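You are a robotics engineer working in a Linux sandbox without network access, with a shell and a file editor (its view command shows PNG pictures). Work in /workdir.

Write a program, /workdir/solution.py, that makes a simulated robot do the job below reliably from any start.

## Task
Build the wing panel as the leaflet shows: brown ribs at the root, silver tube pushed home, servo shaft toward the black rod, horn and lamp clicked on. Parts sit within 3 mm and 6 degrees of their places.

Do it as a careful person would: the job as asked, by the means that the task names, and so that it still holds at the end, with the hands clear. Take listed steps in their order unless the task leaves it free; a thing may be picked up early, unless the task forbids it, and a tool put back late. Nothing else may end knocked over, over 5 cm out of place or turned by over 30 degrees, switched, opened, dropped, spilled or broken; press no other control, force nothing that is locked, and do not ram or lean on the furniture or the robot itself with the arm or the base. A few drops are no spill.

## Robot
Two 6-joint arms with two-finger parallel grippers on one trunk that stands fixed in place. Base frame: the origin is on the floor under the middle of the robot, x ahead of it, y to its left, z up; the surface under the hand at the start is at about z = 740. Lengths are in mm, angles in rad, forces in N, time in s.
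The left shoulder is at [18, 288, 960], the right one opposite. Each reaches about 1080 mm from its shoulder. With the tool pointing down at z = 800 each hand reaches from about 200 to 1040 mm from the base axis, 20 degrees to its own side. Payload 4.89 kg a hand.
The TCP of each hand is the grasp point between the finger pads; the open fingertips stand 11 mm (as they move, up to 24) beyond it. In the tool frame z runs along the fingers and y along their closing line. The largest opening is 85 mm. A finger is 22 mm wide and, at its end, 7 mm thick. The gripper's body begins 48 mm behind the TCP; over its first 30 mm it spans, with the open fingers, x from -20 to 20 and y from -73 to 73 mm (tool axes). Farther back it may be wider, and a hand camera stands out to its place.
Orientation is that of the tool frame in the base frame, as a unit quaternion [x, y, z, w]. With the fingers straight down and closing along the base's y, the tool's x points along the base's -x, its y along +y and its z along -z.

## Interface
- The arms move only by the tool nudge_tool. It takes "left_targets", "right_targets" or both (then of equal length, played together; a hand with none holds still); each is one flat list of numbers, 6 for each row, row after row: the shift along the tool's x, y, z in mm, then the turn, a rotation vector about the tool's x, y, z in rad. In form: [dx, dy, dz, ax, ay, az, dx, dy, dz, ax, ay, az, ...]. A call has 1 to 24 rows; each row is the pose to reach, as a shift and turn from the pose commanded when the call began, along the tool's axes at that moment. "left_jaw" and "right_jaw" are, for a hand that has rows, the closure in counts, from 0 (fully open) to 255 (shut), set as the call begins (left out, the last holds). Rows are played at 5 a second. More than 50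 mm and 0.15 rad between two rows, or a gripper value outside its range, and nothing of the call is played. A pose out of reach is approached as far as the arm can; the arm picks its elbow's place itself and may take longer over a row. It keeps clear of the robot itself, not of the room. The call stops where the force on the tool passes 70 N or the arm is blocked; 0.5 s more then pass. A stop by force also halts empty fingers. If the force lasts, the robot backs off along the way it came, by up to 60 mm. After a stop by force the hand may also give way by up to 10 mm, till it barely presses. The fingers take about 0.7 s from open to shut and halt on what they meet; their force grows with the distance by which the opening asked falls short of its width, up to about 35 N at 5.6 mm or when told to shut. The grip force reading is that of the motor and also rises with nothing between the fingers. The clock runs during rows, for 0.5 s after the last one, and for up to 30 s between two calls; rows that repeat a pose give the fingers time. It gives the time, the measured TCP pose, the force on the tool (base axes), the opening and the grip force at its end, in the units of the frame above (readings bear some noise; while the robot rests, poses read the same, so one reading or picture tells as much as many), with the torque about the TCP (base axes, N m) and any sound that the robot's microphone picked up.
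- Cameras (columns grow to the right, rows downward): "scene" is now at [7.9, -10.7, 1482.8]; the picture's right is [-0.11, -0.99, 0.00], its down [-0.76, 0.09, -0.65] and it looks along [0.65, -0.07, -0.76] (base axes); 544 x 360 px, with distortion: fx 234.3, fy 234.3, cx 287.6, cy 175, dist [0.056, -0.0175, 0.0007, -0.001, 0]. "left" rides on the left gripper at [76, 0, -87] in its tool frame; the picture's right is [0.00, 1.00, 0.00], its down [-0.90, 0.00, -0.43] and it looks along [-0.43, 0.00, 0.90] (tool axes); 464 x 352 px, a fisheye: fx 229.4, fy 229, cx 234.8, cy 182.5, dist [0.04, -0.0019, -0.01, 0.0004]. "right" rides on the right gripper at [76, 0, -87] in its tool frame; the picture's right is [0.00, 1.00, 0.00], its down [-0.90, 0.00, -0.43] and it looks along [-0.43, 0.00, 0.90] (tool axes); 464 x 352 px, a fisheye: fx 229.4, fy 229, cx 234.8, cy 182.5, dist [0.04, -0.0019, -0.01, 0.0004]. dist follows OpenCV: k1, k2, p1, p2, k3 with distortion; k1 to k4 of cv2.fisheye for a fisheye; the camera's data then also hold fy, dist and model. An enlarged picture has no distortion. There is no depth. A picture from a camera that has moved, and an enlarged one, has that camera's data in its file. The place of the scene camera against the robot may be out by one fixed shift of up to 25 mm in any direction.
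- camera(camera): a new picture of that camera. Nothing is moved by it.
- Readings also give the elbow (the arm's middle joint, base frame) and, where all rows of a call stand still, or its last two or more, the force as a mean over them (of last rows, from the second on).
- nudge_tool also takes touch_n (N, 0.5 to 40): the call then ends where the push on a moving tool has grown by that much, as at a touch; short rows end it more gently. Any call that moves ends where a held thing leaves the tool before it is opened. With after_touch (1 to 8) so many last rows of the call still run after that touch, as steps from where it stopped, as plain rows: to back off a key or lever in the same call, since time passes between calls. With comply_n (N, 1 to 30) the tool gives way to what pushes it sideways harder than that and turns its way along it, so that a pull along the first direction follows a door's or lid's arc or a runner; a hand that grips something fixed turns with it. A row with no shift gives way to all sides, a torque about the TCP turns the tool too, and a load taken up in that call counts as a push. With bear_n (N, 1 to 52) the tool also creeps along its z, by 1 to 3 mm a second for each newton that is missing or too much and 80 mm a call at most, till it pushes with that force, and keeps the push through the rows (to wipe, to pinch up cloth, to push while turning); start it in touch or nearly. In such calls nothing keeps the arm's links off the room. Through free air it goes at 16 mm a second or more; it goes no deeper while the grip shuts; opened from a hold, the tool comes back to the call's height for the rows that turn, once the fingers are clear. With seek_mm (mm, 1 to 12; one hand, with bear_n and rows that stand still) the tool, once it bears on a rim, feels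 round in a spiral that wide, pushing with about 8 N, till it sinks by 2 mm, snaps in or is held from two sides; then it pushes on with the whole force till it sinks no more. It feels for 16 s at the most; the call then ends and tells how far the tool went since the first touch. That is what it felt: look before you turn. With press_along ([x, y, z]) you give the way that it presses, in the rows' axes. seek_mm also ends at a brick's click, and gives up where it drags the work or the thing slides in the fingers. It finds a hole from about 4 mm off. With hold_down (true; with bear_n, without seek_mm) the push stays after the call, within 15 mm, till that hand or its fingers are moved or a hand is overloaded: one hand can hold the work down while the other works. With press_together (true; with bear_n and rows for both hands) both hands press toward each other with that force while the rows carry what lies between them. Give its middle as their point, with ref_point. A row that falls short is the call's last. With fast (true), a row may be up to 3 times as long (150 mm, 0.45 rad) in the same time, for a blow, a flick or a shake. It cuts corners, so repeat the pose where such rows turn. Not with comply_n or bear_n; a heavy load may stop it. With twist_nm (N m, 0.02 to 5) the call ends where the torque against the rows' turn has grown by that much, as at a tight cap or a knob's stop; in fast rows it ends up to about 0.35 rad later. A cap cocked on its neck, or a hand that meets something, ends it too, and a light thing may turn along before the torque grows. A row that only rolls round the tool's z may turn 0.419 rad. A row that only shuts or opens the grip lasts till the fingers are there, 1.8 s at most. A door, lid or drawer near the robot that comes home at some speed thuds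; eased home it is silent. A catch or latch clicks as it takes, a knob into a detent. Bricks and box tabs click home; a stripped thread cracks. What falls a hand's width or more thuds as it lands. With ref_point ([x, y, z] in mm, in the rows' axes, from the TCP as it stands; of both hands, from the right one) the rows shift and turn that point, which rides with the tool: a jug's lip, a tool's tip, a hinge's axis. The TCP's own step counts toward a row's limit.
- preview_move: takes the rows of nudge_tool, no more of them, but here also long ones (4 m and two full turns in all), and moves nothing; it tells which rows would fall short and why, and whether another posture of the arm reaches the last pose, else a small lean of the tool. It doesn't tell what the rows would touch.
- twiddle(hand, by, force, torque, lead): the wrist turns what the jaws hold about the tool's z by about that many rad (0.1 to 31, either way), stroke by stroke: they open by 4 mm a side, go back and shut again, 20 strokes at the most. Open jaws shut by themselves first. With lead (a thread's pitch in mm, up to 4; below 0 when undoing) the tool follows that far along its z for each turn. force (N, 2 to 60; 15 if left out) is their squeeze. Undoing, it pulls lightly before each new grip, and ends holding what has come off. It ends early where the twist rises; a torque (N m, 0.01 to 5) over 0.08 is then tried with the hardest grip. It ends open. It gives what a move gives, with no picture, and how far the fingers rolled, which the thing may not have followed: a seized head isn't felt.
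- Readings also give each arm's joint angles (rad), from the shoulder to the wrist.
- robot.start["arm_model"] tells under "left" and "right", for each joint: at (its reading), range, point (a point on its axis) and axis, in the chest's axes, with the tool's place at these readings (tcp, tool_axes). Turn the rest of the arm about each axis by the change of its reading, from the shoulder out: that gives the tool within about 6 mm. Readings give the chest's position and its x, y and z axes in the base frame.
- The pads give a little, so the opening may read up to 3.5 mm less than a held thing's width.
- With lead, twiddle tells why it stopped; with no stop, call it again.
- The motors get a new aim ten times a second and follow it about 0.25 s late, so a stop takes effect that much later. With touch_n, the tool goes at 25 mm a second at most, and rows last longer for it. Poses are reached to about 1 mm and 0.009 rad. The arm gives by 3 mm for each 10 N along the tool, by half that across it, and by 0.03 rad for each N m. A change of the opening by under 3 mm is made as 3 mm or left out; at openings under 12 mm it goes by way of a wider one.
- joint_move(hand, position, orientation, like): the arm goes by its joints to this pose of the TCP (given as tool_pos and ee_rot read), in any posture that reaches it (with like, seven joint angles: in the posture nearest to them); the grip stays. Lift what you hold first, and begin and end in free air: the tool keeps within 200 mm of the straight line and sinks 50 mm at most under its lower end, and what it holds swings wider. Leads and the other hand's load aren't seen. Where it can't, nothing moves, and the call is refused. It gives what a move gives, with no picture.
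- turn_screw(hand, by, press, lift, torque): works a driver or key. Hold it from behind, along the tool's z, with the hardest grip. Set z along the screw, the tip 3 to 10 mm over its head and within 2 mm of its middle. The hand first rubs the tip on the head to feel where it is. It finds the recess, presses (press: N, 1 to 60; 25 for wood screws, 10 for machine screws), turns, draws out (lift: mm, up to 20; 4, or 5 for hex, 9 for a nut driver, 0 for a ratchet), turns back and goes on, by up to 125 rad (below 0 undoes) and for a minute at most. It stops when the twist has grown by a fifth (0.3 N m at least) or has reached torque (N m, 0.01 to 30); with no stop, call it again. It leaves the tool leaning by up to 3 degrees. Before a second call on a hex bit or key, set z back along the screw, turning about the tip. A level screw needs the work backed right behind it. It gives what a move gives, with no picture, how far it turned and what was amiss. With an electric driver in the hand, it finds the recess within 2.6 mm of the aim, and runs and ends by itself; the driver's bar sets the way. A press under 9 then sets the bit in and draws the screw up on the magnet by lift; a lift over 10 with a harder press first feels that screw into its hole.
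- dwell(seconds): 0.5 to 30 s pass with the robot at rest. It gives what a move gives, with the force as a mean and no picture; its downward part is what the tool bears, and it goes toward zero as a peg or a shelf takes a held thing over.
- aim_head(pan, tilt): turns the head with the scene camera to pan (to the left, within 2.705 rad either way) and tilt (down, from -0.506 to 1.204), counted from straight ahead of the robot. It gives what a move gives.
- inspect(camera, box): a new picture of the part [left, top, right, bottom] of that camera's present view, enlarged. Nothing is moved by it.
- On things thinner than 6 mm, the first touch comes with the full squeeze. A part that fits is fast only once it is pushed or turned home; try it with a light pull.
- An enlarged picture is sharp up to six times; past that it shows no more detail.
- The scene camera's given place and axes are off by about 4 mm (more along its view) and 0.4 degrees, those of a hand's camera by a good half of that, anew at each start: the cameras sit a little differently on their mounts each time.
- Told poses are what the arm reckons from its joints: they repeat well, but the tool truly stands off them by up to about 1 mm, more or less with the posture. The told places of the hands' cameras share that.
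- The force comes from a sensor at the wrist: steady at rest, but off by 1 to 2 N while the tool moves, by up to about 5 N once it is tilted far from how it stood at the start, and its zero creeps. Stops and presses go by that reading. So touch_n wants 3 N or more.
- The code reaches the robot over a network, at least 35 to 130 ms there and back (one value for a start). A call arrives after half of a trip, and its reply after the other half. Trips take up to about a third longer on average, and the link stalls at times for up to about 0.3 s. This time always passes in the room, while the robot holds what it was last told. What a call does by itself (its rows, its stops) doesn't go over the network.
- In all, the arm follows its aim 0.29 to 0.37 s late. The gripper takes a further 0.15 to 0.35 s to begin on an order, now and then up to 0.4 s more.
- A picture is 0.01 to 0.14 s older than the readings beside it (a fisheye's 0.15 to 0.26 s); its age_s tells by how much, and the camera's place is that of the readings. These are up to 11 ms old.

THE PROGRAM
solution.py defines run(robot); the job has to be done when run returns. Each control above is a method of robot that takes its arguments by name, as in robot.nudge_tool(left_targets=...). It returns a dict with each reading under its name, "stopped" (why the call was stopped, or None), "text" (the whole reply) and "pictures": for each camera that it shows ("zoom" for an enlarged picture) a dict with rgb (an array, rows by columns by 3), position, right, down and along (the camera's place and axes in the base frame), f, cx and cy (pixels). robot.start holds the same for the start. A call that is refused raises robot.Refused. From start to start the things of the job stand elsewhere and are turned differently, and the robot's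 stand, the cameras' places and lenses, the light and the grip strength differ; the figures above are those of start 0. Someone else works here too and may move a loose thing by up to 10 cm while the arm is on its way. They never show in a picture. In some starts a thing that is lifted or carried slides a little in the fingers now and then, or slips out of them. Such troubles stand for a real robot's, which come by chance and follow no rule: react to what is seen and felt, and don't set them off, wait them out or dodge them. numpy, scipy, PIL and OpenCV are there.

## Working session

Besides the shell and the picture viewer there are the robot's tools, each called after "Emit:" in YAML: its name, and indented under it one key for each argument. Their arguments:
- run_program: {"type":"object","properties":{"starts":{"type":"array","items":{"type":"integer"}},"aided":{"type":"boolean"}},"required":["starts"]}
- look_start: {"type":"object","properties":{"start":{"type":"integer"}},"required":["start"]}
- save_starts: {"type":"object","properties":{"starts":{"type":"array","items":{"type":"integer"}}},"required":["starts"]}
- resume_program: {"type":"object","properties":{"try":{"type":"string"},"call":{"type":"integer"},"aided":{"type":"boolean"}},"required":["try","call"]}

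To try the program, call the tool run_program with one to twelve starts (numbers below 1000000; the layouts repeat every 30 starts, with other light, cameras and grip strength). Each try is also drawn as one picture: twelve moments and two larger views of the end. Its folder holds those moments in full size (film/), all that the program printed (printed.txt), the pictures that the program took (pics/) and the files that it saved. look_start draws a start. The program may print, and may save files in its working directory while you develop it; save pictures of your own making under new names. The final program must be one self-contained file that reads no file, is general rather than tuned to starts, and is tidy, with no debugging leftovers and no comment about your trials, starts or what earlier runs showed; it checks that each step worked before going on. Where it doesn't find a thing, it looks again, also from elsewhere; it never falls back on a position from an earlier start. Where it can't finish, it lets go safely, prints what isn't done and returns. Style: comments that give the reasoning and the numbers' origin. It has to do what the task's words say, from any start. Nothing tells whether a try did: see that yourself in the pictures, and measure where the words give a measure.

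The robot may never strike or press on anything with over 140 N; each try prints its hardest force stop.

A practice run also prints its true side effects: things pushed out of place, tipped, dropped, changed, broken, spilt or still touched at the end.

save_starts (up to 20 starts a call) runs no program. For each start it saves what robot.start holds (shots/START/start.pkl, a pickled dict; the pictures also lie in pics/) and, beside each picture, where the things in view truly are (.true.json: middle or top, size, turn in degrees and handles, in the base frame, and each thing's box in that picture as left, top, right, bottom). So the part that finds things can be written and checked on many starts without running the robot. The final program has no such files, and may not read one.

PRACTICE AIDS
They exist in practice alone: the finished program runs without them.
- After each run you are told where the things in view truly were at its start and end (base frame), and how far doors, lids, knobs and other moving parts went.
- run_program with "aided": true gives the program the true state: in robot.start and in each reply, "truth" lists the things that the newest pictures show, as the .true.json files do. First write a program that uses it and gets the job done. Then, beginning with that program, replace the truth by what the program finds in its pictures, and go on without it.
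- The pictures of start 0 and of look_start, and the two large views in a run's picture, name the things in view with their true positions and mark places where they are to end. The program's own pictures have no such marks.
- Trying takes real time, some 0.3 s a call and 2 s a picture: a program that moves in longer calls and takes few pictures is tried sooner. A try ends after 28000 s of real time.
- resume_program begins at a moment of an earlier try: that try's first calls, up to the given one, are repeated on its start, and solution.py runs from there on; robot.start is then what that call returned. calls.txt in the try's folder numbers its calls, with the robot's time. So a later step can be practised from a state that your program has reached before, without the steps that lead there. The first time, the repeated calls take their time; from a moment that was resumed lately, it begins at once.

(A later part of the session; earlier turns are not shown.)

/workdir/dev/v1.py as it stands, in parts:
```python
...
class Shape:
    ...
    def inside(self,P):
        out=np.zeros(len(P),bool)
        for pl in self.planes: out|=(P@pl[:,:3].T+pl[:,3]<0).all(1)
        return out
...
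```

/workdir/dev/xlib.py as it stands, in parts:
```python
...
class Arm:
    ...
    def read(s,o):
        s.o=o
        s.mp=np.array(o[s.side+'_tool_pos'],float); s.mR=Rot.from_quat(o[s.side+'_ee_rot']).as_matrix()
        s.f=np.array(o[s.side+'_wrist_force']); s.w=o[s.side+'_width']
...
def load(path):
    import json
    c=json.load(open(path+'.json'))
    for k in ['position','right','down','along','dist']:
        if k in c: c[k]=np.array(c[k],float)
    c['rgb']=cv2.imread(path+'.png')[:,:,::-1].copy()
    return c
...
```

View /tmp/m.png

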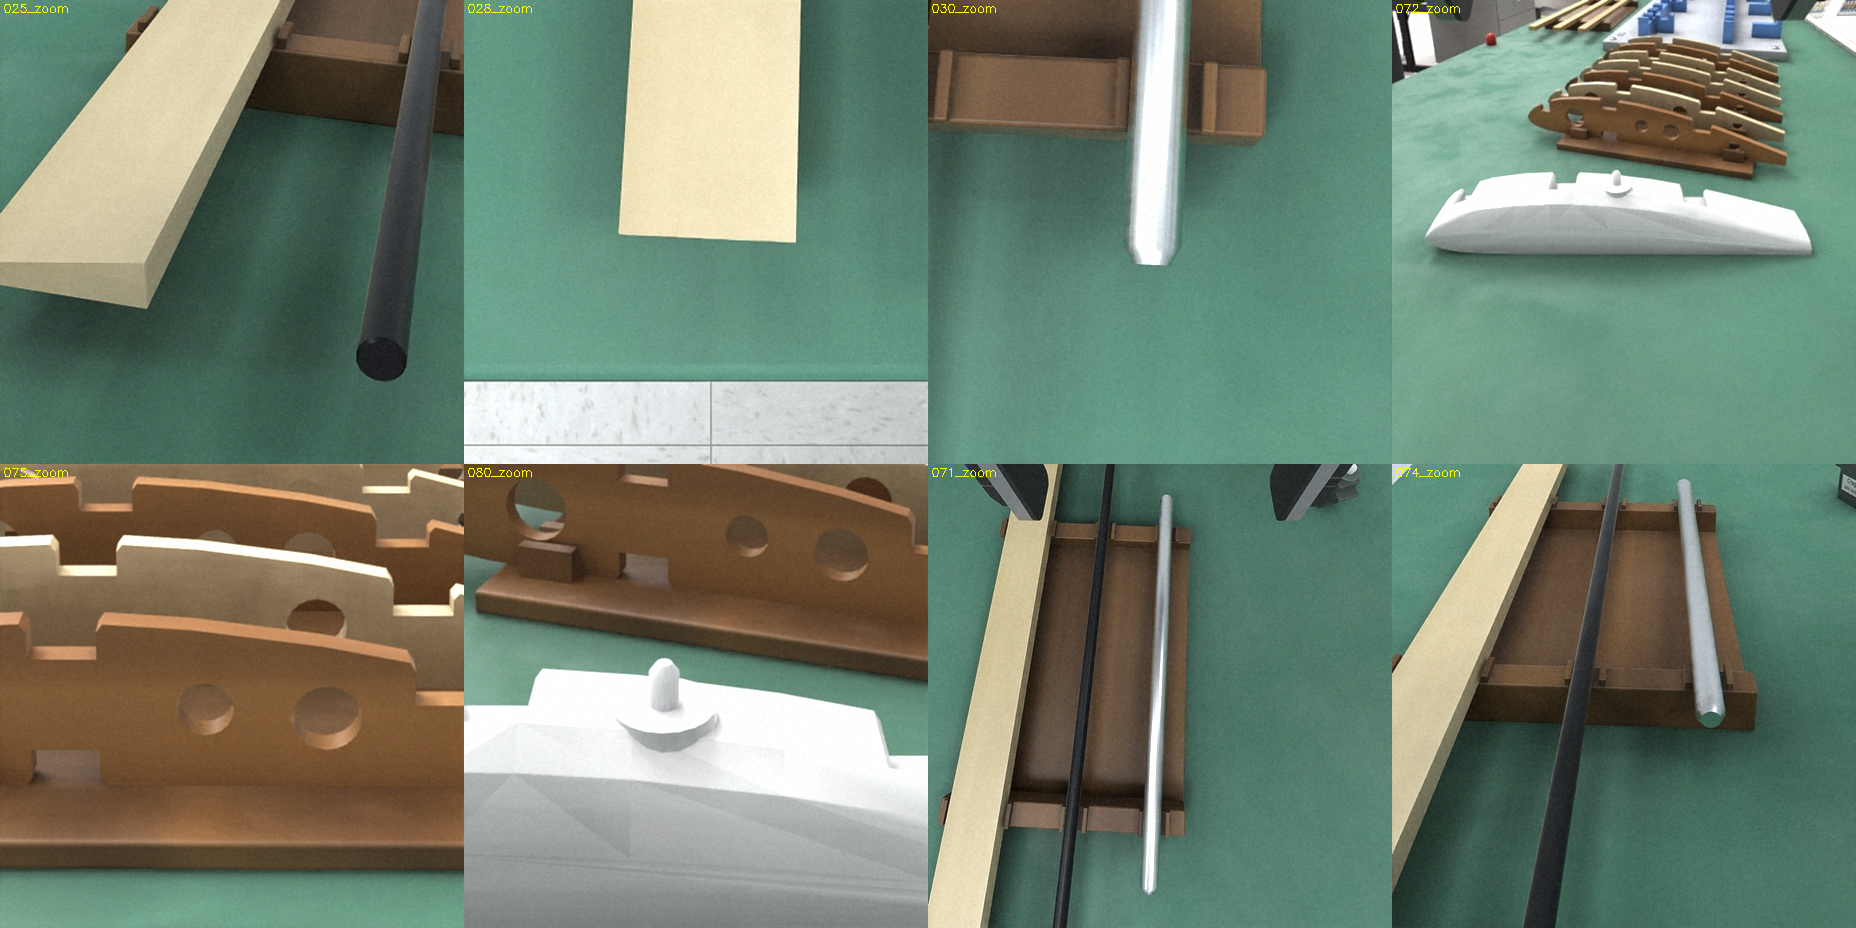

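```bash
mkdir -p /workdir/dev/src; cd /workdir/dev/src
cat > 10_geometry.py <<'E'
"""Builds the wing panel on its jig, in the order of the leaflet.

Every thing is a small model made of convex solids, whose edges are fitted to the cameras' pictures.
Places are given in the jig's frame: the origin is on the table, under the crossing of the root rib and
the main spar; x runs to the trailing edge, y from tip to root, z up. Lengths are in mm, angles in rad.
"""
import math
from dataclasses import dataclass, field

import cv2
import numpy as np
from numpy.linalg import inv, norm
from scipy.spatial import ConvexHull
from scipy.spatial.transform import Rotation

# ---------------------------------------------------------------------------------------------- geometry

UP = np.array([0.0, 0.0, 1.0])


def twist(v):
    """The pose (or poses) given by a shift and a rotation vector, six numbers each."""
    v = np.asarray(v, float)
    pose = np.zeros(v.shape[:-1] + (4, 4))
    pose[..., :3, :3] = Rotation.from_rotvec(v[..., 3:]).as_matrix()
    pose[..., :3, 3] = v[..., :3]
    pose[..., 3, 3] = 1
    return pose


def untwist(pose):
    return np.r_[pose[:3, 3], Rotation.from_matrix(pose[:3, :3]).as_rotvec()]


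def frame(x=0.0, y=0.0, z=0.0, yaw=0.0):
    return twist([x, y, z, 0, 0, yaw])


def turn(x=0.0, y=0.0, z=0.0):
    return twist([0, 0, 0, x, y, z])


def carry(pose, points):
    return np.asarray(points, float) @ np.swapaxes(pose[..., :3, :3], -1, -2) + (
        pose[:3, 3] if pose.ndim == 2 else pose[:, None, :3, 3])


def unit(v):
    return v / (norm(v, axis=-1, keepdims=True) + 1e-12)


def wrap(angle):
    return (angle + math.pi) % math.tau - math.pi


def box(xs, ys, zs):
    return np.array([(x, y, z) for x in xs for y in ys for z in zs], float)


def prism_x(outline, xs):
    return np.array([(x, y, z) for x in xs for y, z in outline], float)


def prism_y(outline, ys):
    return np.array([(x, y, z) for y in ys for x, z in outline], float)


def lathe(rings, x=0.0, y=0.0, sides=24):
    """A solid of revolution about an upright axis; rings are (radius, height)."""
    a = np.arange(sides) * math.tau / sides
    return np.vstack([np.c_[x + r * np.cos(a), y + r * np.sin(a), np.full(sides, z)] for r, z in rings])


class Shape:
    """A union of convex solids, each given by its corners, with sample points along its outer edges."""

    def __init__(self, solids, spacing=2.0):
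        self.solids = solids
        self.corners = np.vstack(solids)
        self.planes = []
        rows = []
        for corners in solids:
            hull = ConvexHull(corners)
            normals = hull.equations[:, :3]
            self.planes.append(np.unique(hull.equations.round(5), axis=0))
            for a, others in enumerate(hull.neighbors):
                for k, b in enumerate(others):
                    if b > a and normals[a] @ normals[b] < 0.9999:
                        p, q = corners[np.delete(hull.simplices[a], k)]
                        length = norm(q - p)
                        count = max(1, int(length / spacing))
                        # Short edges weigh more per mm: they alone fix a long part lengthwise.
                        weight = length / count / math.sqrt(max(length, 6.0))
                        rows += [np.r_[p + t * (q - p), (q - p) / length, normals[a], normals[b], weight]
                                 for t in (np.arange(count) + 0.5) / count]
        rows = np.array(rows)
        points, a, b = rows[:, :3], rows[:, 6:9], rows[:, 9:12]
        # An edge is a mere seam where one of its faces runs on into another solid.
        seam = (self.distance(points + 0.1 * a - 0.03 * b) < 0) | (self.distance(points + 0.1 * b - 0.03 * a) < 0)
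        self.points, self.along, self.face_a, self.face_b = np.hsplit(rows[~seam, :12], 4)
        self.weight = rows[~seam, 12]
        self.middle = (self.corners.min(0) + self.corners.max(0)) / 2
        self.radius = norm(self.corners - self.middle, axis=1).max()

    def distance(self, points):
        """A lower bound on each point's distance from the shape; below zero inside it."""
        return np.min([(points @ p[:, :3].T + p[:, 3]).max(1) for p in self.planes], axis=0)

    def hides(self, points, eye, margin):
        """Which points the shape, grown by the margin, hides from the eye."""
        hidden = np.zeros(len(points), bool)
        for p in self.planes:
            near = points @ p[:, :3].T + p[:, 3] - margin
            far = p[:, :3] @ eye + p[:, 3] - margin
            cut = near / np.where(near == far, 1e-9, near - far)
            enter = np.where(near > 0, np.where(far > 0, 2, cut), 0).max(1)
            leave = np.where((near <= 0) & (far > 0), cut, 1).min(1)
            hidden |= enter < leave
        return hidden
E
cat > 20_models.py <<'E'


# ------------------------------------------------------------------------------------------------ models
# All sizes were measured on close pictures of the kit; the places come from the leaflet's view from above.
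# A part's frame has x along its length, y across it (the way the fingers close) and z up.

TABLE = 740.0                                   # height of the table in the base frame
SLOTS = (0, -45, -90, -135, -180, -250, -290)   # y of the rib slots, from the root
TIP_SLOT = -337
SADDLES = (-22, -158, -310)                     # y of the spar saddles and of the trailing edge's rests
BED = 30.0                                      # height of the combs, saddles and rests


def jig_solids():
    def post(middle, inner, outer, foot, top):
        side = math.copysign(1, inner)
        return [(middle + inner, foot), (middle + outer, foot), (middle + outer, top),
                (middle + inner + 1.4 * side, top), (middle + inner, top - 2.6)]

    solids = [box((-66, 144), (-372, 35), (0, 11.1)), prism_x(post(0, 12, 18, 11.1, 37.3), (-8, 8))]
    for xs in ((-26, -14), (74, 86)):
        solids.append(box(xs, (-354.3, 16), (11.1, BED)))
        for side in (1, -1):
            solids += [prism_x(post(y, 2.3 * side, 8.4 * side, BED, 39.4), xs) for y in SLOTS]
            solids.append(prism_x(post(TIP_SLOT, 11.35 * side, 17.3 * side, BED, 39.4), xs))
    for y in SADDLES:
        ys = (y - 6, y + 6)
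        solids += [box((-12, 12), ys, (11.1, BED)), box((108, 142), ys, (11.1, BED)),
                   prism_y(post(0, 135.3, 142, BED, 36.3), ys)]
        solids += [prism_y(post(0, 5.25 * side, 12 * side, BED, 36), ys) for side in (1, -1)]
    return solids


# The aerofoil of ribs and tip as (distance from the nose, height), and its notches as (from, to, floor).
FOIL_TOP = ((0, 9.2), (1.8, 13), (5, 16.6), (9.4, 19.4), (18.5, 22.9), (25, 25), (40, 27.3), (53.5, 28),
            (66.5, 28), (80, 27), (95, 25), (113.4, 21.3), (126.5, 18.7), (170, 6.4))
FOIL_BOTTOM = ((0, 9.2), (1.8, 5.7), (6, 3.2), (14, 1.2), (25, 0.3), (40, 0), (170, 0))
NOTCHES = ((10.7, 17.3, 15.2), (54.7, 65.3, 22), (114.7, 125.3, 14.3))
CHAMFER = 1.2


def foil_slice(start, end, floor=None, roof=None):
    """The outline of the aerofoil between two distances from the nose, with x from mid-chord."""
    stops = sorted({start, end, *(c for c, _ in FOIL_TOP + FOIL_BOTTOM if start < c < end)})
    lower = [(c - 85, np.interp(c, *zip(*FOIL_BOTTOM)) if roof is None else roof) for c in stops]
    if floor is not None:
        return lower + [(start - 85, floor), (end - 85, floor)]
    inner = (start + CHAMFER * (start > 0), end - CHAMFER * (end < 170))
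    tops = [*inner, *(c for c in stops if inner[0] < c < inner[1])]
    return (lower + [(c - 85, np.interp(c, *zip(*FOIL_TOP))) for c in tops]
            + [(c - 85, np.interp(c, *zip(*FOIL_TOP)) - 2) for c in (start, end) if 0 < c < 170])


def foil_solids(ys):
    bounds = [0, *(c for notch in NOTCHES for c in notch[:2]), 170]
    outlines = [foil_slice(start, end) for start, end in zip(bounds[::2], bounds[1::2])]
    # The main spar's notch has a twin from below, for the lower spar.
    outlines += [foil_slice(*notch, roof=6.2 if notch is NOTCHES[1] else None) for notch in NOTCHES]
    return [prism_y(outline, ys) for outline in outlines]


def tip_solids():
    whole = np.array(foil_slice(0, 170))
    outer = np.vstack([prism_y(whole, (-3.2,)), prism_y(whole * (1, 0.86), (-11,))])
    return foil_solids((-3.2, 11)) + [outer, lathe(((7.3, 22), (7.3, 28.1)), -0.8, 2),
                                      lathe(((1.9, 28.1), (1.9, 32.5), (1.1, 34.2)), -0.8, 2, 12)]


def mount_solids():
    solids = [box((-33, -21.1), (-11.6, 11.6), (12.4, 14.7)), box((24.4, 33), (-11.6, 11.6), (4.7, 7.1))]
    for side in (1, -1):
        solids += [box((19.4 * side, 24.4 * side), (-11.6, 11.6), (0, 12.4)),
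                   box((-19.4, 19.4), (7.2 * side, 11.6 * side), (0, 12.4)),
                   box((14.4 * side, 19.4 * side), (-7.2, 7.2), (0, 10.3))]
    return solids


SHAFT = -7.15   # x of the shaft on the servo
JIG = Shape(jig_solids(), 3.0)
SPAR = Shape([box((-175, 175), (-5, 5), (0, 6))])
RIB = Shape(foil_solids((-2, 2)), 1.3)
TIP = Shape(tip_solids())
STRIP = Shape([prism_x(((-12.5, 0), (12.5, 0), (12.5, 2), (-12.5, 6.3)), (-168, 168))])
ROD = Shape([lathe(((3, -175), (3, 175)))[:, (2, 0, 1)] + (0, 0, 3)], 3.0)
TUBE = Shape([lathe(((2.5, -92.5), (4, -89.2), (4, 89.2), (2.5, 92.5)))[:, (2, 0, 1)] + (0, 0, 4)])
MOUNT = Shape(mount_solids(), 1.5)
SERVO = Shape([box((-14, 14), (-6.65, 6.65), (0, 25.6)), box((-19.4, 19.4), (-6.65, 6.65), (18.6, 20.3)),
               lathe(((6.44, 25.6), (6.44, 29.6)), SHAFT), lathe(((2.6, 25.6), (2.6, 28.9)), 1.3, 0, 16),
               lathe(((2.44, 29.6), (2.44, 33.2), (1.7, 34.4)), SHAFT, 0, 16)], 1.0)
HORN = Shape([lathe(((5.5, 0), (5.5, 9))), box((4, 22), (-3, 3), (6.9, 8.9))], 1.0)
LAMP = Shape([lathe(((6.5, 0), (6.5, 10), (5.3, 12.5), (3.2, 15), (1, 16)))], 1.0)
E
cat > 30_vision.py <<'E'


# ------------------------------------------------------------------------------------------------ vision

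COLOURS = {}
ANY = (None,)


class Picture:
    """An enlarged, so undistorted, picture. Its pose is the camera's: x to the right, y down, z ahead."""

    def __init__(self, rgb, focal, centre, pose, table):
        self.rgb, self.focal, self.centre, self.pose = rgb, focal, np.array(centre), pose
        self.soft = cv2.GaussianBlur(rgb.astype(np.float32), (0, 0), 0.8)
        self.table = table
        self.blockers = []
        self.maps = {}

    @property
    def eye(self):
        return self.pose[:3, 3]

    def pixels(self, points, pose=np.eye(4)):
        """Where points, given in a frame with that pose (or those poses), lie in the picture."""
        seen = carry(inv(self.pose) @ pose, points)
        return self.centre + self.focal * seen[..., :2] / np.maximum(seen[..., 2:], 1.0)

    def ground(self, pixels, height):
        """The points at that height which lie behind the pixels."""
        rays = np.c_[(np.atleast_2d(pixels) - self.centre) / self.focal, np.ones(len(np.atleast_2d(pixels)))]
        rays = rays @ self.pose[:3, :3].T
        return self.eye + rays * (height - self.eye[2]) / np.minimum(rays[:, 2:], -0.05)

    def holds(self, pixels):
        return ((pixels > 3) & (pixels < np.array(self.rgb.shape[1::-1]) - 4)).all(-1)

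    def scale(self, points):
        """Pixels per mm at the points."""
        return self.focal / np.maximum((points - self.eye) @ self.pose[:3, 2], 1.0)


def sample(image, pixels):
    pixels = pixels.astype(np.float32)
    return cv2.remap(image, pixels[..., 0], pixels[..., 1], cv2.INTER_LINEAR, borderMode=cv2.BORDER_REPLICATE)


class Edges:
    """The edges of a posed shape that a picture should show."""

    def __init__(self, picture, shape, pose, blockers=(), most=700):
        self.picture = picture
        eye = carry(inv(pose), picture.eye)
        view = unit(eye - shape.points)
        a, b = (view * shape.face_a).sum(1), (view * shape.face_b).sum(1)
        crease = (a > 0) & (b > 0) & ((shape.face_a * shape.face_b).sum(1) < 0.8)
        index = np.flatnonzero(((a * b < 0) | crease) & picture.holds(picture.pixels(shape.points, pose)))
        index = index[~shape.hides(shape.points[index], eye, -0.05)]
        for other, where, margin in (*picture.blockers, *blockers):
            index = index[~other.hides(carry(inv(where) @ pose, shape.points[index]),
                                       carry(inv(where), picture.eye), margin)]
        # Thinning by weight spares the short edges.
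        total = np.cumsum(shape.weight[index])
        self.weight = shape.weight[index]
        if len(index) > most:
            keep, count = np.unique(np.searchsorted(total, (np.arange(most) + 0.5) / most * total[-1]),
                                    return_counts=True)
            index, self.weight = index[keep], count * total[-1] / most
        self.points, self.outline = shape.points[index], ~crease[index]
        at = picture.pixels(self.points, pose)
        self.along = unit(picture.pixels(self.points + 0.2 * shape.along[index], pose) - at)
        self.out = self.along[:, ::-1] * (-1, 1)
        outward = picture.pixels(self.points + 0.2 * (shape.face_a + shape.face_b)[index], pose) - at
        self.out *= np.where((self.out * outward).sum(1) < 0, -1, 1)[:, None]
        self.scale = picture.scale(carry(pose, self.points))

    def __len__(self):
        return len(self.points)

    def score(self, poses, gap, colour):
        """For each pose, the share of the edges that have a step across them and the colour on their inside."""
        at = self.picture.pixels(self.points, poses)
        step = self.out * np.maximum(gap * self.scale, 1.2)[:, None]
        image = self.picture.layers(colour)
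        inner, outer = sample(image, at - step), sample(image, at + step)
        change = ((inner[..., :3] - outer[..., :3]) ** 2).sum(-1)
        sharp = change / (change + 18.0 ** 2)
        fits = np.where(self.outline, sharp * (0.15 + 0.85 * inner[..., 3]) * (1 - 0.4 * outer[..., 3]),
                        (0.5 + 0.5 * sharp) * (0.1 + 0.5 * (inner[..., 3] * outer[..., 3])))
        return (fits * self.picture.holds(at)) @ self.weight

    def match(self, pose, reach):
        """Looks across each edge, up to the reach in mm, for a step; gives its pixel and how much it counts."""
        at = self.picture.pixels(self.points, pose)
        span = np.maximum(reach * self.scale, 2.0)
        count = int(min(24, max(5, 2 * span.max())))
        offsets = np.linspace(-1, 1, 2 * count + 1) * span[:, None]
        line = at[:, None] + offsets[..., None] * self.out[:, None]
        across = 0.7 * self.out[:, None]
        slope = norm(sum(sample(self.picture.soft, line + across + k * self.along[:, None])
                         - sample(self.picture.soft, line - across + k * self.along[:, None])
                         for k in (-1.5, 0, 1.5)), axis=2) / 3
        left, middle, right = slope[:, :-2], slope[:, 1:-1], slope[:, 2:]
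        peaks = middle * ((middle >= left) & (middle > right))
        best = np.argmax(peaks * np.exp(-(offsets[:, 1:-1] / span[:, None]) ** 2), axis=1)
        a, b, c, peak, offset = (v[np.arange(len(best)), best] for v in (left, middle, right, peaks, offsets[:, 1:]))
        offset = offset + 0.5 * (a - c) / np.minimum(a - 2 * b + c, -1e-6) * span / count * (peak > 0)
        return at + offset[:, None] * self.out, peak ** 2 / (peak ** 2 + 6.0 ** 2) * (peak > 2.5)


def search(pictures, shape, colour, pose, spread, blockers=(), tries=700):
    """The best scoring pose within the spread (six half-widths in the shape's axes), by narrowing random draws."""
    sets = [e for e in (Edges(p, shape, pose, blockers, 200) for p in pictures) if len(e)]
    if not sets:
        return pose
    random = np.random.default_rng(0)
    spread = np.array(spread, float)
    lever = np.r_[1, 1, 1, np.sqrt(np.roll(shape.corners.var(0), 1) + np.roll(shape.corners.var(0), 2))]
    draws = random.uniform(-1, 1, (2 * tries, 6)) * spread
    for gap in (1.6, 1.2, 0.8, 0.5):
        scores = sum(e.score(pose @ twist(draws), gap, colour) for e in sets)
        best = draws[np.argsort(-scores)[:12]]
        width = np.minimum(np.maximum(0.6 * gap / lever, 0.5 * best.std(0)), 0.5 * spread)
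        draws = np.vstack([best, best[random.integers(0, 12, tries)] + random.normal(size=(tries, 6)) * width])
    return pose @ twist(best[0])


def solve(residuals, prior, sigma, weights, tolerance):
    """Robust Gauss-Newton: the step that brings the residuals (in pixels) to zero, held by a prior."""
    step = np.zeros(len(sigma))
    base = residuals(step)
    jacobian = np.array([(residuals(1e-5 * e) - base) / 1e-5 for e in np.eye(len(sigma))]).T
    for _ in range(5):
        w = weights / (1 + ((base + jacobian @ step) / tolerance) ** 2) ** 2
        information = jacobian.T @ (jacobian * w[:, None]) + np.diag(1 / np.square(sigma))
        step = np.linalg.solve(information, -jacobian.T @ (w * base) - prior / np.square(sigma))
    return step


REACHES = (1.5, 0.8, 0.5)   # mm: how far each round of a fit looks for its edges


def refine(pictures, shape, pose, sigma, prior=None, blockers=(), reaches=REACHES):
    """Fits the shape's edges to the pictures; sigma says how far each freedom may stray from the prior pose."""
    prior = pose if prior is None else prior
    sets = [e for e in (Edges(p, shape, pose, blockers) for p in pictures) if len(e)]
    for reach in reaches if sets else ():
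        found = [e.match(pose, reach) for e in sets]

        def residuals(step):
            moved = pose @ twist(step)
            return np.concatenate([((e.picture.pixels(e.points, moved) - at) * e.out).sum(1)
                                   for e, (at, _) in zip(sets, found)])

        weights = np.concatenate([e.weight * trust for e, (_, trust) in zip(sets, found)])
        tolerance = np.concatenate([np.maximum(0.6 * reach * e.scale, 1.0) for e in sets])
        pose = pose @ twist(solve(residuals, untwist(inv(prior) @ pose), np.array(sigma), weights, tolerance))
    return pose


def support(pictures, shape, colour, pose, blockers=()):
    """How well the pictures bear the pose out, from 0 to about 0.8."""
    sets = [e for e in (Edges(p, shape, pose, blockers) for p in pictures) if len(e)]
    return sum(e.score(pose[None], 0.5, colour)[0] for e in sets) / (sum(e.weight.sum() for e in sets) + 3.0)
E
cd /workdir; cat > dev/dbg.py <<'E'
import json,sys,glob,cv2,numpy as np
np.set_printoptions(precision=2,suppress=True,linewidth=170)
def lib(upto=99):
    src=''.join(open(f).read() for f in sorted(glob.glob('/workdir/dev/src/[0-9]*.py')) if int(f.split('/')[-1][:2])<=upto)
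    open('/tmp/sol_lib.py','w').write(src); sys.path.insert(0,'/tmp')
    import sol_lib; return sol_lib
def loadpic(path):
    c=json.load(open(path+'.json')); c['rgb']=cv2.imread(path+'.png')[:,:,::-1].copy(); return c
def tile(ims,cols,out='/tmp/m.png'):
    h=max(i.shape[0] for i in ims); w=max(i.shape[1] for i in ims); rows=(len(ims)+cols-1)//cols
    M=np.zeros((rows*h,cols*w,3),np.uint8)
    for k,i in enumerate(ims): M[k//cols*h:k//cols*h+i.shape[0],k%cols*w:k%cols*w+i.shape[1]]=i
    cv2.imwrite(out,M)
def truth(s):
    out={}
    for cam in('scene','left','right'):
        t=json.load(open(f'/workdir/shots/{s}/pics/000_{cam}.true.json')); t=t if isinstance(t,list) else t['things']
        for x in t: out[(x['name'],tuple(x['centre']))]=x
    return list(out.values())
E
python - <<'E'
import sys,time; sys.path.insert(0,'dev')
from dbg import *
t=time.time(); S=lib(); print(time.time()-t)
for n in 'JIG SPAR RIB TIP STRIP ROD TUBE MOUNT SERVO HORN LAMP'.split(): print(n,len(getattr(S,n).points),len(getattr(S,n).solids))
for s in range(20):
    T=truth(s); print(s,len(T),sorted({t['name'] for t in T}) if s==0 else '',[ (t['name'][:9],t['centre'][:2]) for t in T if t['name'] in('servo mount','white wing tip','trailing edge strip')], min(t['centre'][0] for t in T))
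E
```

```text
0.3687889575958252
JIG 2569 51
SPAR 732 1
RIB 673 7
TIP 872 10
STRIP 728 1
ROD 2832 1
TUBE 2280 1
MOUNT 460 8
SERVO 618 5
HORN 340 2
LAMP 528 1
0 16 ['aileron servo', 'aluminium joiner tube', 'balsa rib', 'carbon rod', 'plywood rib', 'servo mount', 'spruce spar', 'trailing edge strip', 'white wing tip'] [('white win', [756.0, -569.0]), ('trailing ', [678.0, 401.0]), ('servo mou', [988.0, 221.0])] 545.0
1 16  [('white win', [538.0, -437.0]), ('trailing ', [658.0, 482.0]), ('servo mou', [887.0, 371.0])] 491.0
2 16  [('white win', [549.0, -458.0]), ('trailing ', [680.0, 386.0]), ('servo mou', [794.0, 193.0])] 494.0
3 16  [('white win', [555.0, -314.0]), ('trailing ', [643.0, 503.0]), ('servo mou', [771.0, 295.0])] 494.0
4 16  [('white win', [504.0, -421.0]), ('trailing ', [645.0, 415.0]), ('servo mou', [793.0, 264.0])] 426.0
5 16  [('white win', [539.0, -311.0]), ('trailing ', [751.0, 490.0]), ('servo mou', [840.0, 352.0])] 487.0
6 16  [('white win', [513.0, -250.0]), ('trailing ', [653.0, 560.0]), ('servo mou', [662.0, 422.0])] 427.0
7 16  [('white win', [634.0, -368.0]), ('trailing ', [703.0, 467.0]), ('servo mou', [754.0, 276.0])] 490.0
8 16  [('white win', [539.0, -228.0]), ('trailing ', [685.0, 537.0]), ('servo mou', [483.0, 350.0])] 480.0
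9 16  [('white win', [553.0, -576.0]), ('trailing ', [762.0, 361.0]), ('servo mou', [696.0, 458.0])] 485.0
10 16  [('white win', [496.0, -358.0]), ('trailing ', [734.0, 475.0]), ('servo mou', [746.0, 304.0])] 435.0
11 16  [('white win', [610.0, -358.0]), ('trailing ', [727.0, 463.0]), ('servo mou', [805.0, 286.0])] 535.0
12 16  [('white win', [679.0, -232.0]), ('trailing ', [803.0, 493.0]), ('servo mou', [726.0, 573.0])] 580.0
13 16  [('white win', [516.0, -192.0]), ('trailing ', [605.0, 553.0]), ('servo mou', [497.0, 398.0])] 439.0
14 16  [('white win', [429.0, -292.0]), ('trailing ', [526.0, 534.0]), ('servo mou', [409.0, 387.0])] 382.0
15 16  [('white win', [548.0, -294.0]), ('trailing ', [656.0, 484.0]), ('servo mou', [609.0, 304.0])] 484.0
16 16  [('white win', [459.0, -305.0]), ('trailing ', [660.0, 469.0]), ('servo mou', [796.0, 262.0])] 389.0
17 16  [('white win', [578.0, -181.0]), ('trailing ', [800.0, 617.0]), ('servo mou', [846.0, 415.0])] 540.0
18 16  [('white win', [485.0, -350.0]), ('trailing ', [668.0, 437.0]), ('servo mou', [854.0, 169.0])] 421.0
19 16  [('white win', [522.0, -274.0]), ('trailing ', [737.0, 534.0]), ('servo mou', [791.0, 348.0])] 472.0
```

```bash
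cd /workdir; python - <<'E'
import re
p='dev/src/30_vision.py'; s=open(p).read()
s=s.replace('''COLOURS = {}
ANY = (None,)
''','''# Colours are judged against the green mat, which cancels the light and the camera's cast. Each has ranges of
# warmth log(R/B), greenness log(G/sqrt(RB)) and lightness log(mean/mat's mean), with the mat set to MAT.
MAT = np.array([62.0, 114.0, 90.0], np.float32)
COLOURS = {
    'blue': ((-1.5, -0.45), (-0.2, 0.2), (-0.7, 0.9)),
}
COLOUR_BLUR = (0.08, 0.05, 0.15)    # how gradually the three ranges end


def mat_colour(rgb):
    """The mat's colour in a picture, or None if it hardly shows."""
    flat = rgb[::3, ::3].reshape(-1, 3).astype(np.float32)
    red, green, blue = np.log(flat + 8).T
    mat = (green - red > 0.3) & (green - blue > 0.08) & (flat[:, 1] > 45)
    return np.median(flat[mat], axis=0) if mat.mean() > 0.03 else None
''')
s=s.replace('''    def __init__(self, rgb, focal, centre, pose, table):''','''    def __init__(self, rgb, focal, centre, pose, mat):''')
s=s.replace('''        self.table = table
        self.blockers = []
        self.maps = {}
''','''        red, green, blue = cv2.split(np.log(self.soft * (MAT / mat) + 8))
        self.tones = (red - blue, green - (red + blue) / 2, (red + green + blue) / 3 - np.log(MAT + 8).mean())
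        self.blockers = []      # (shape, pose, margin) of what stands in the way
        self.stacks = {}

    def layers(self, colour):
        """The picture with a fourth layer, from 0 to 1: how well each pixel has that colour."""
        if colour not in self.stacks:
            miss = sum((np.maximum(np.maximum(low - tone, tone - high), 0) / blur) ** 2
                       for tone, (low, high), blur in zip(self.tones, COLOURS[colour], COLOUR_BLUR))
            self.stacks[colour] = np.dstack([self.soft, np.exp(-miss).astype(np.float32)])
        return self.stacks[colour]
''')
s+='''

def sightings(picture, shape, colour, region, rest=np.eye(4), most=4):
    """Poses at which the shape, resting as given, may lie in the region ((x0, x1), (y0, y1)); best first.

    The picture is laid flat at the shape's height, and its outline from above is slid and turned over it."""
    solids = [carry(rest, solid) for solid in shape.solids]
    corners = np.vstack(solids)
    height = 0.35 * corners[:, 2].min() + 0.65 * corners[:, 2].max()
    radius = norm(corners[:, :2], axis=1).max()
    cell = 2.0 if radius > 50 else 1.5
    xs, ys = (np.arange(low - radius, high + radius, cell) for low, high in region)
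    at = picture.pixels(np.dstack([*np.meshgrid(xs, ys), np.full((len(ys), len(xs)), height)]))
    flat = sample(picture.layers(colour), at)[..., 3] * picture.holds(at)
    half = int(radius / cell) + 5
    best, best_yaw = np.zeros_like(flat), np.zeros_like(flat)
    for yaw in np.linspace(-math.pi, math.pi, int(max(12, 1.2 * radius)), endpoint=False):
        mask = np.zeros((2 * half + 1,) * 2, np.uint8)
        for solid in solids:
            flat_solid = (carry(frame(yaw=yaw), solid)[:, :2] / cell + half) * 16
            cv2.fillConvexPoly(mask, cv2.convexHull(flat_solid.astype(np.int32)), 1, cv2.LINE_8, 4)
        ring = cv2.dilate(mask, np.ones((9, 9))) - cv2.dilate(mask, np.ones((3, 3)))
        fit = cv2.filter2D(flat, -1, (mask / mask.sum() - ring / ring.sum()).astype(np.float32),
                           borderType=cv2.BORDER_CONSTANT)
        best_yaw[fit > best] = yaw
        best = np.maximum(best, fit)
    poses = []
    while len(poses) < most and best.max() > 0.15:
        row, column = np.unravel_index(best.argmax(), best.shape)
        poses.append(frame(xs[column], ys[row], 0, best_yaw[row, column]) @ rest)
        footprint = np.vstack([carry(poses[-1] @ inv(rest), corners), poses[-1][:3, 3]])[:, :2]
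        hull = cv2.convexHull(((footprint - (xs[0], ys[0])) / cell).astype(np.int32))
        cv2.fillConvexPoly(best, hull, 0)
        cv2.polylines(best, [hull], True, 0, 9)
    return poses
'''
open(p,'w').write(s)
E
cat >> dev/dbg.py <<'E'
def told(S,d):
    T=np.eye(4); T[:3,:3]=S.Rotation.from_matrix(np.c_[d['right'],d['down'],d['along']]).as_matrix(); T[:3,3]=d['position']; return T
def pic(S,path):
    d=loadpic(path); m=S.mat_colour(d['rgb']); return S.Picture(d['rgb'],d['f'],(d['cx'],d['cy']),S.frame(z=-740)@told(S,d),S.MAT if m is None else m)
def draw(S,p,shape,T,im=None,col=(255,0,255),sc=1,blockers=()):
    if im is None: im=cv2.resize(p.rgb[:,:,::-1].copy(),None,fx=sc,fy=sc,interpolation=cv2.INTER_CUBIC)
    e=S.Edges(p,shape,T,blockers,5000)
    if len(e):
        for u,v in p.pixels(e.points,T): cv2.circle(im,(int(((u+.5)*sc-.5)*8),int(((v+.5)*sc-.5)*8)),5,col,-1,cv2.LINE_AA,3)
    return im
E
cat > /tmp/t.py <<'E'
import sys,time; sys.path.insert(0,'dev')
from dbg import *
S=lib(); ims=[]
COMBS=S.Shape(S.JIG.solids[1:],3.0)
stats={}
for s in (0,6,10,14,17,18):
    n=(15,16,17,19,23) if s==0 else (6,7,8,10,14)
    P=[pic(S,f'runs/010_start{s}/pics/{k:03d}_zoom') for k in n]
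    T=truth(s)
    for grp,ps,jp in (('head',P[:3],P[1]),('L',[P[3]],P[3]),('R',[P[4]],None)):
        if jp is not None:
            t=time.time(); c=S.sightings(jp,COMBS,'blue',((500,850),(50,400)),most=1); t1=time.time()-t
            J=S.search([jp],COMBS,'blue',c[0],(15,15,15,0,0,0.04))
            J=S.refine([jp],S.JIG,J,(15,15,15,.01,.01,.03),reaches=(4,2,1,1))
            print(s,grp,S.untwist(c[0]),S.untwist(J)*[1,1,1,57,57,57],S.support([jp],COMBS,'blue',J).round(2),round(t1,2),round(time.time()-t,2))
            if grp=='head': ims.append(draw(S,jp,S.JIG,J))
tile(ims,3)
E
python /tmp/t.py
```

```text
0 head [701.41 103.41   0.     0.     0.    -0.01] [718.85 102.09  -3.88  -0.04   0.47  -0.09] 0.62 6.32 6.41
0 L [715.41 115.41   0.     0.     0.    -0.01] [714.6  115.15   0.49  -0.04  -0.23  -0.09] 0.59 6.36 6.45
6 head [601.41 267.41   0.     0.     0.    -0.01] [612.72 267.29  -0.47  -0.13   0.15  -0.04] 0.63 5.06 5.16
6 L [617.41 263.41   0.     0.     0.    -0.01] [617.81 262.26  -0.28  -0.27   0.03  -0.28] 0.59 5.22 5.31
10 head [605.41 227.41   0.     0.     0.    -0.01] [608.75 225.8   11.94   0.33  -0.13  -0.24] 0.6 5.6 5.7
10 L [619.41 215.41   0.     0.     0.    -0.01] [618.41 213.95  -1.73  -0.42   0.03  -0.14] 0.59 5.5 5.6
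14 head [561.41 267.41   0.     0.     0.     0.01] [572.18 267.86   2.18  -0.15   0.23   0.02] 0.61 6.71 6.81
14 L [567.41 263.41   0.     0.     0.    -0.01] [565.62 262.77  -1.83  -0.47   0.18   0.03] 0.51 6.38 6.48
17 head [709.41 299.41   0.     0.     0.     0.01] [721.57 299.98   3.2   -0.33  -0.17   0.07] 0.6 6.28 6.38
17 L [715.41 315.41   0.     0.     0.     0.01] [718.63 315.55  -2.37  -0.09  -0.15  -0.03] 0.56 6.36 6.47
18 head [621.41 175.41   0.     0.     0.    -0.01] [629.03 173.83   5.88   0.28  -0.08  -0.05] 0.64 6.58 6.68
18 L [619.41 165.41   0.     0.     0.     0.01] [620.22 161.64  -4.13  -0.33  -0.04   0.29] 0.6 6.49 6.58
```

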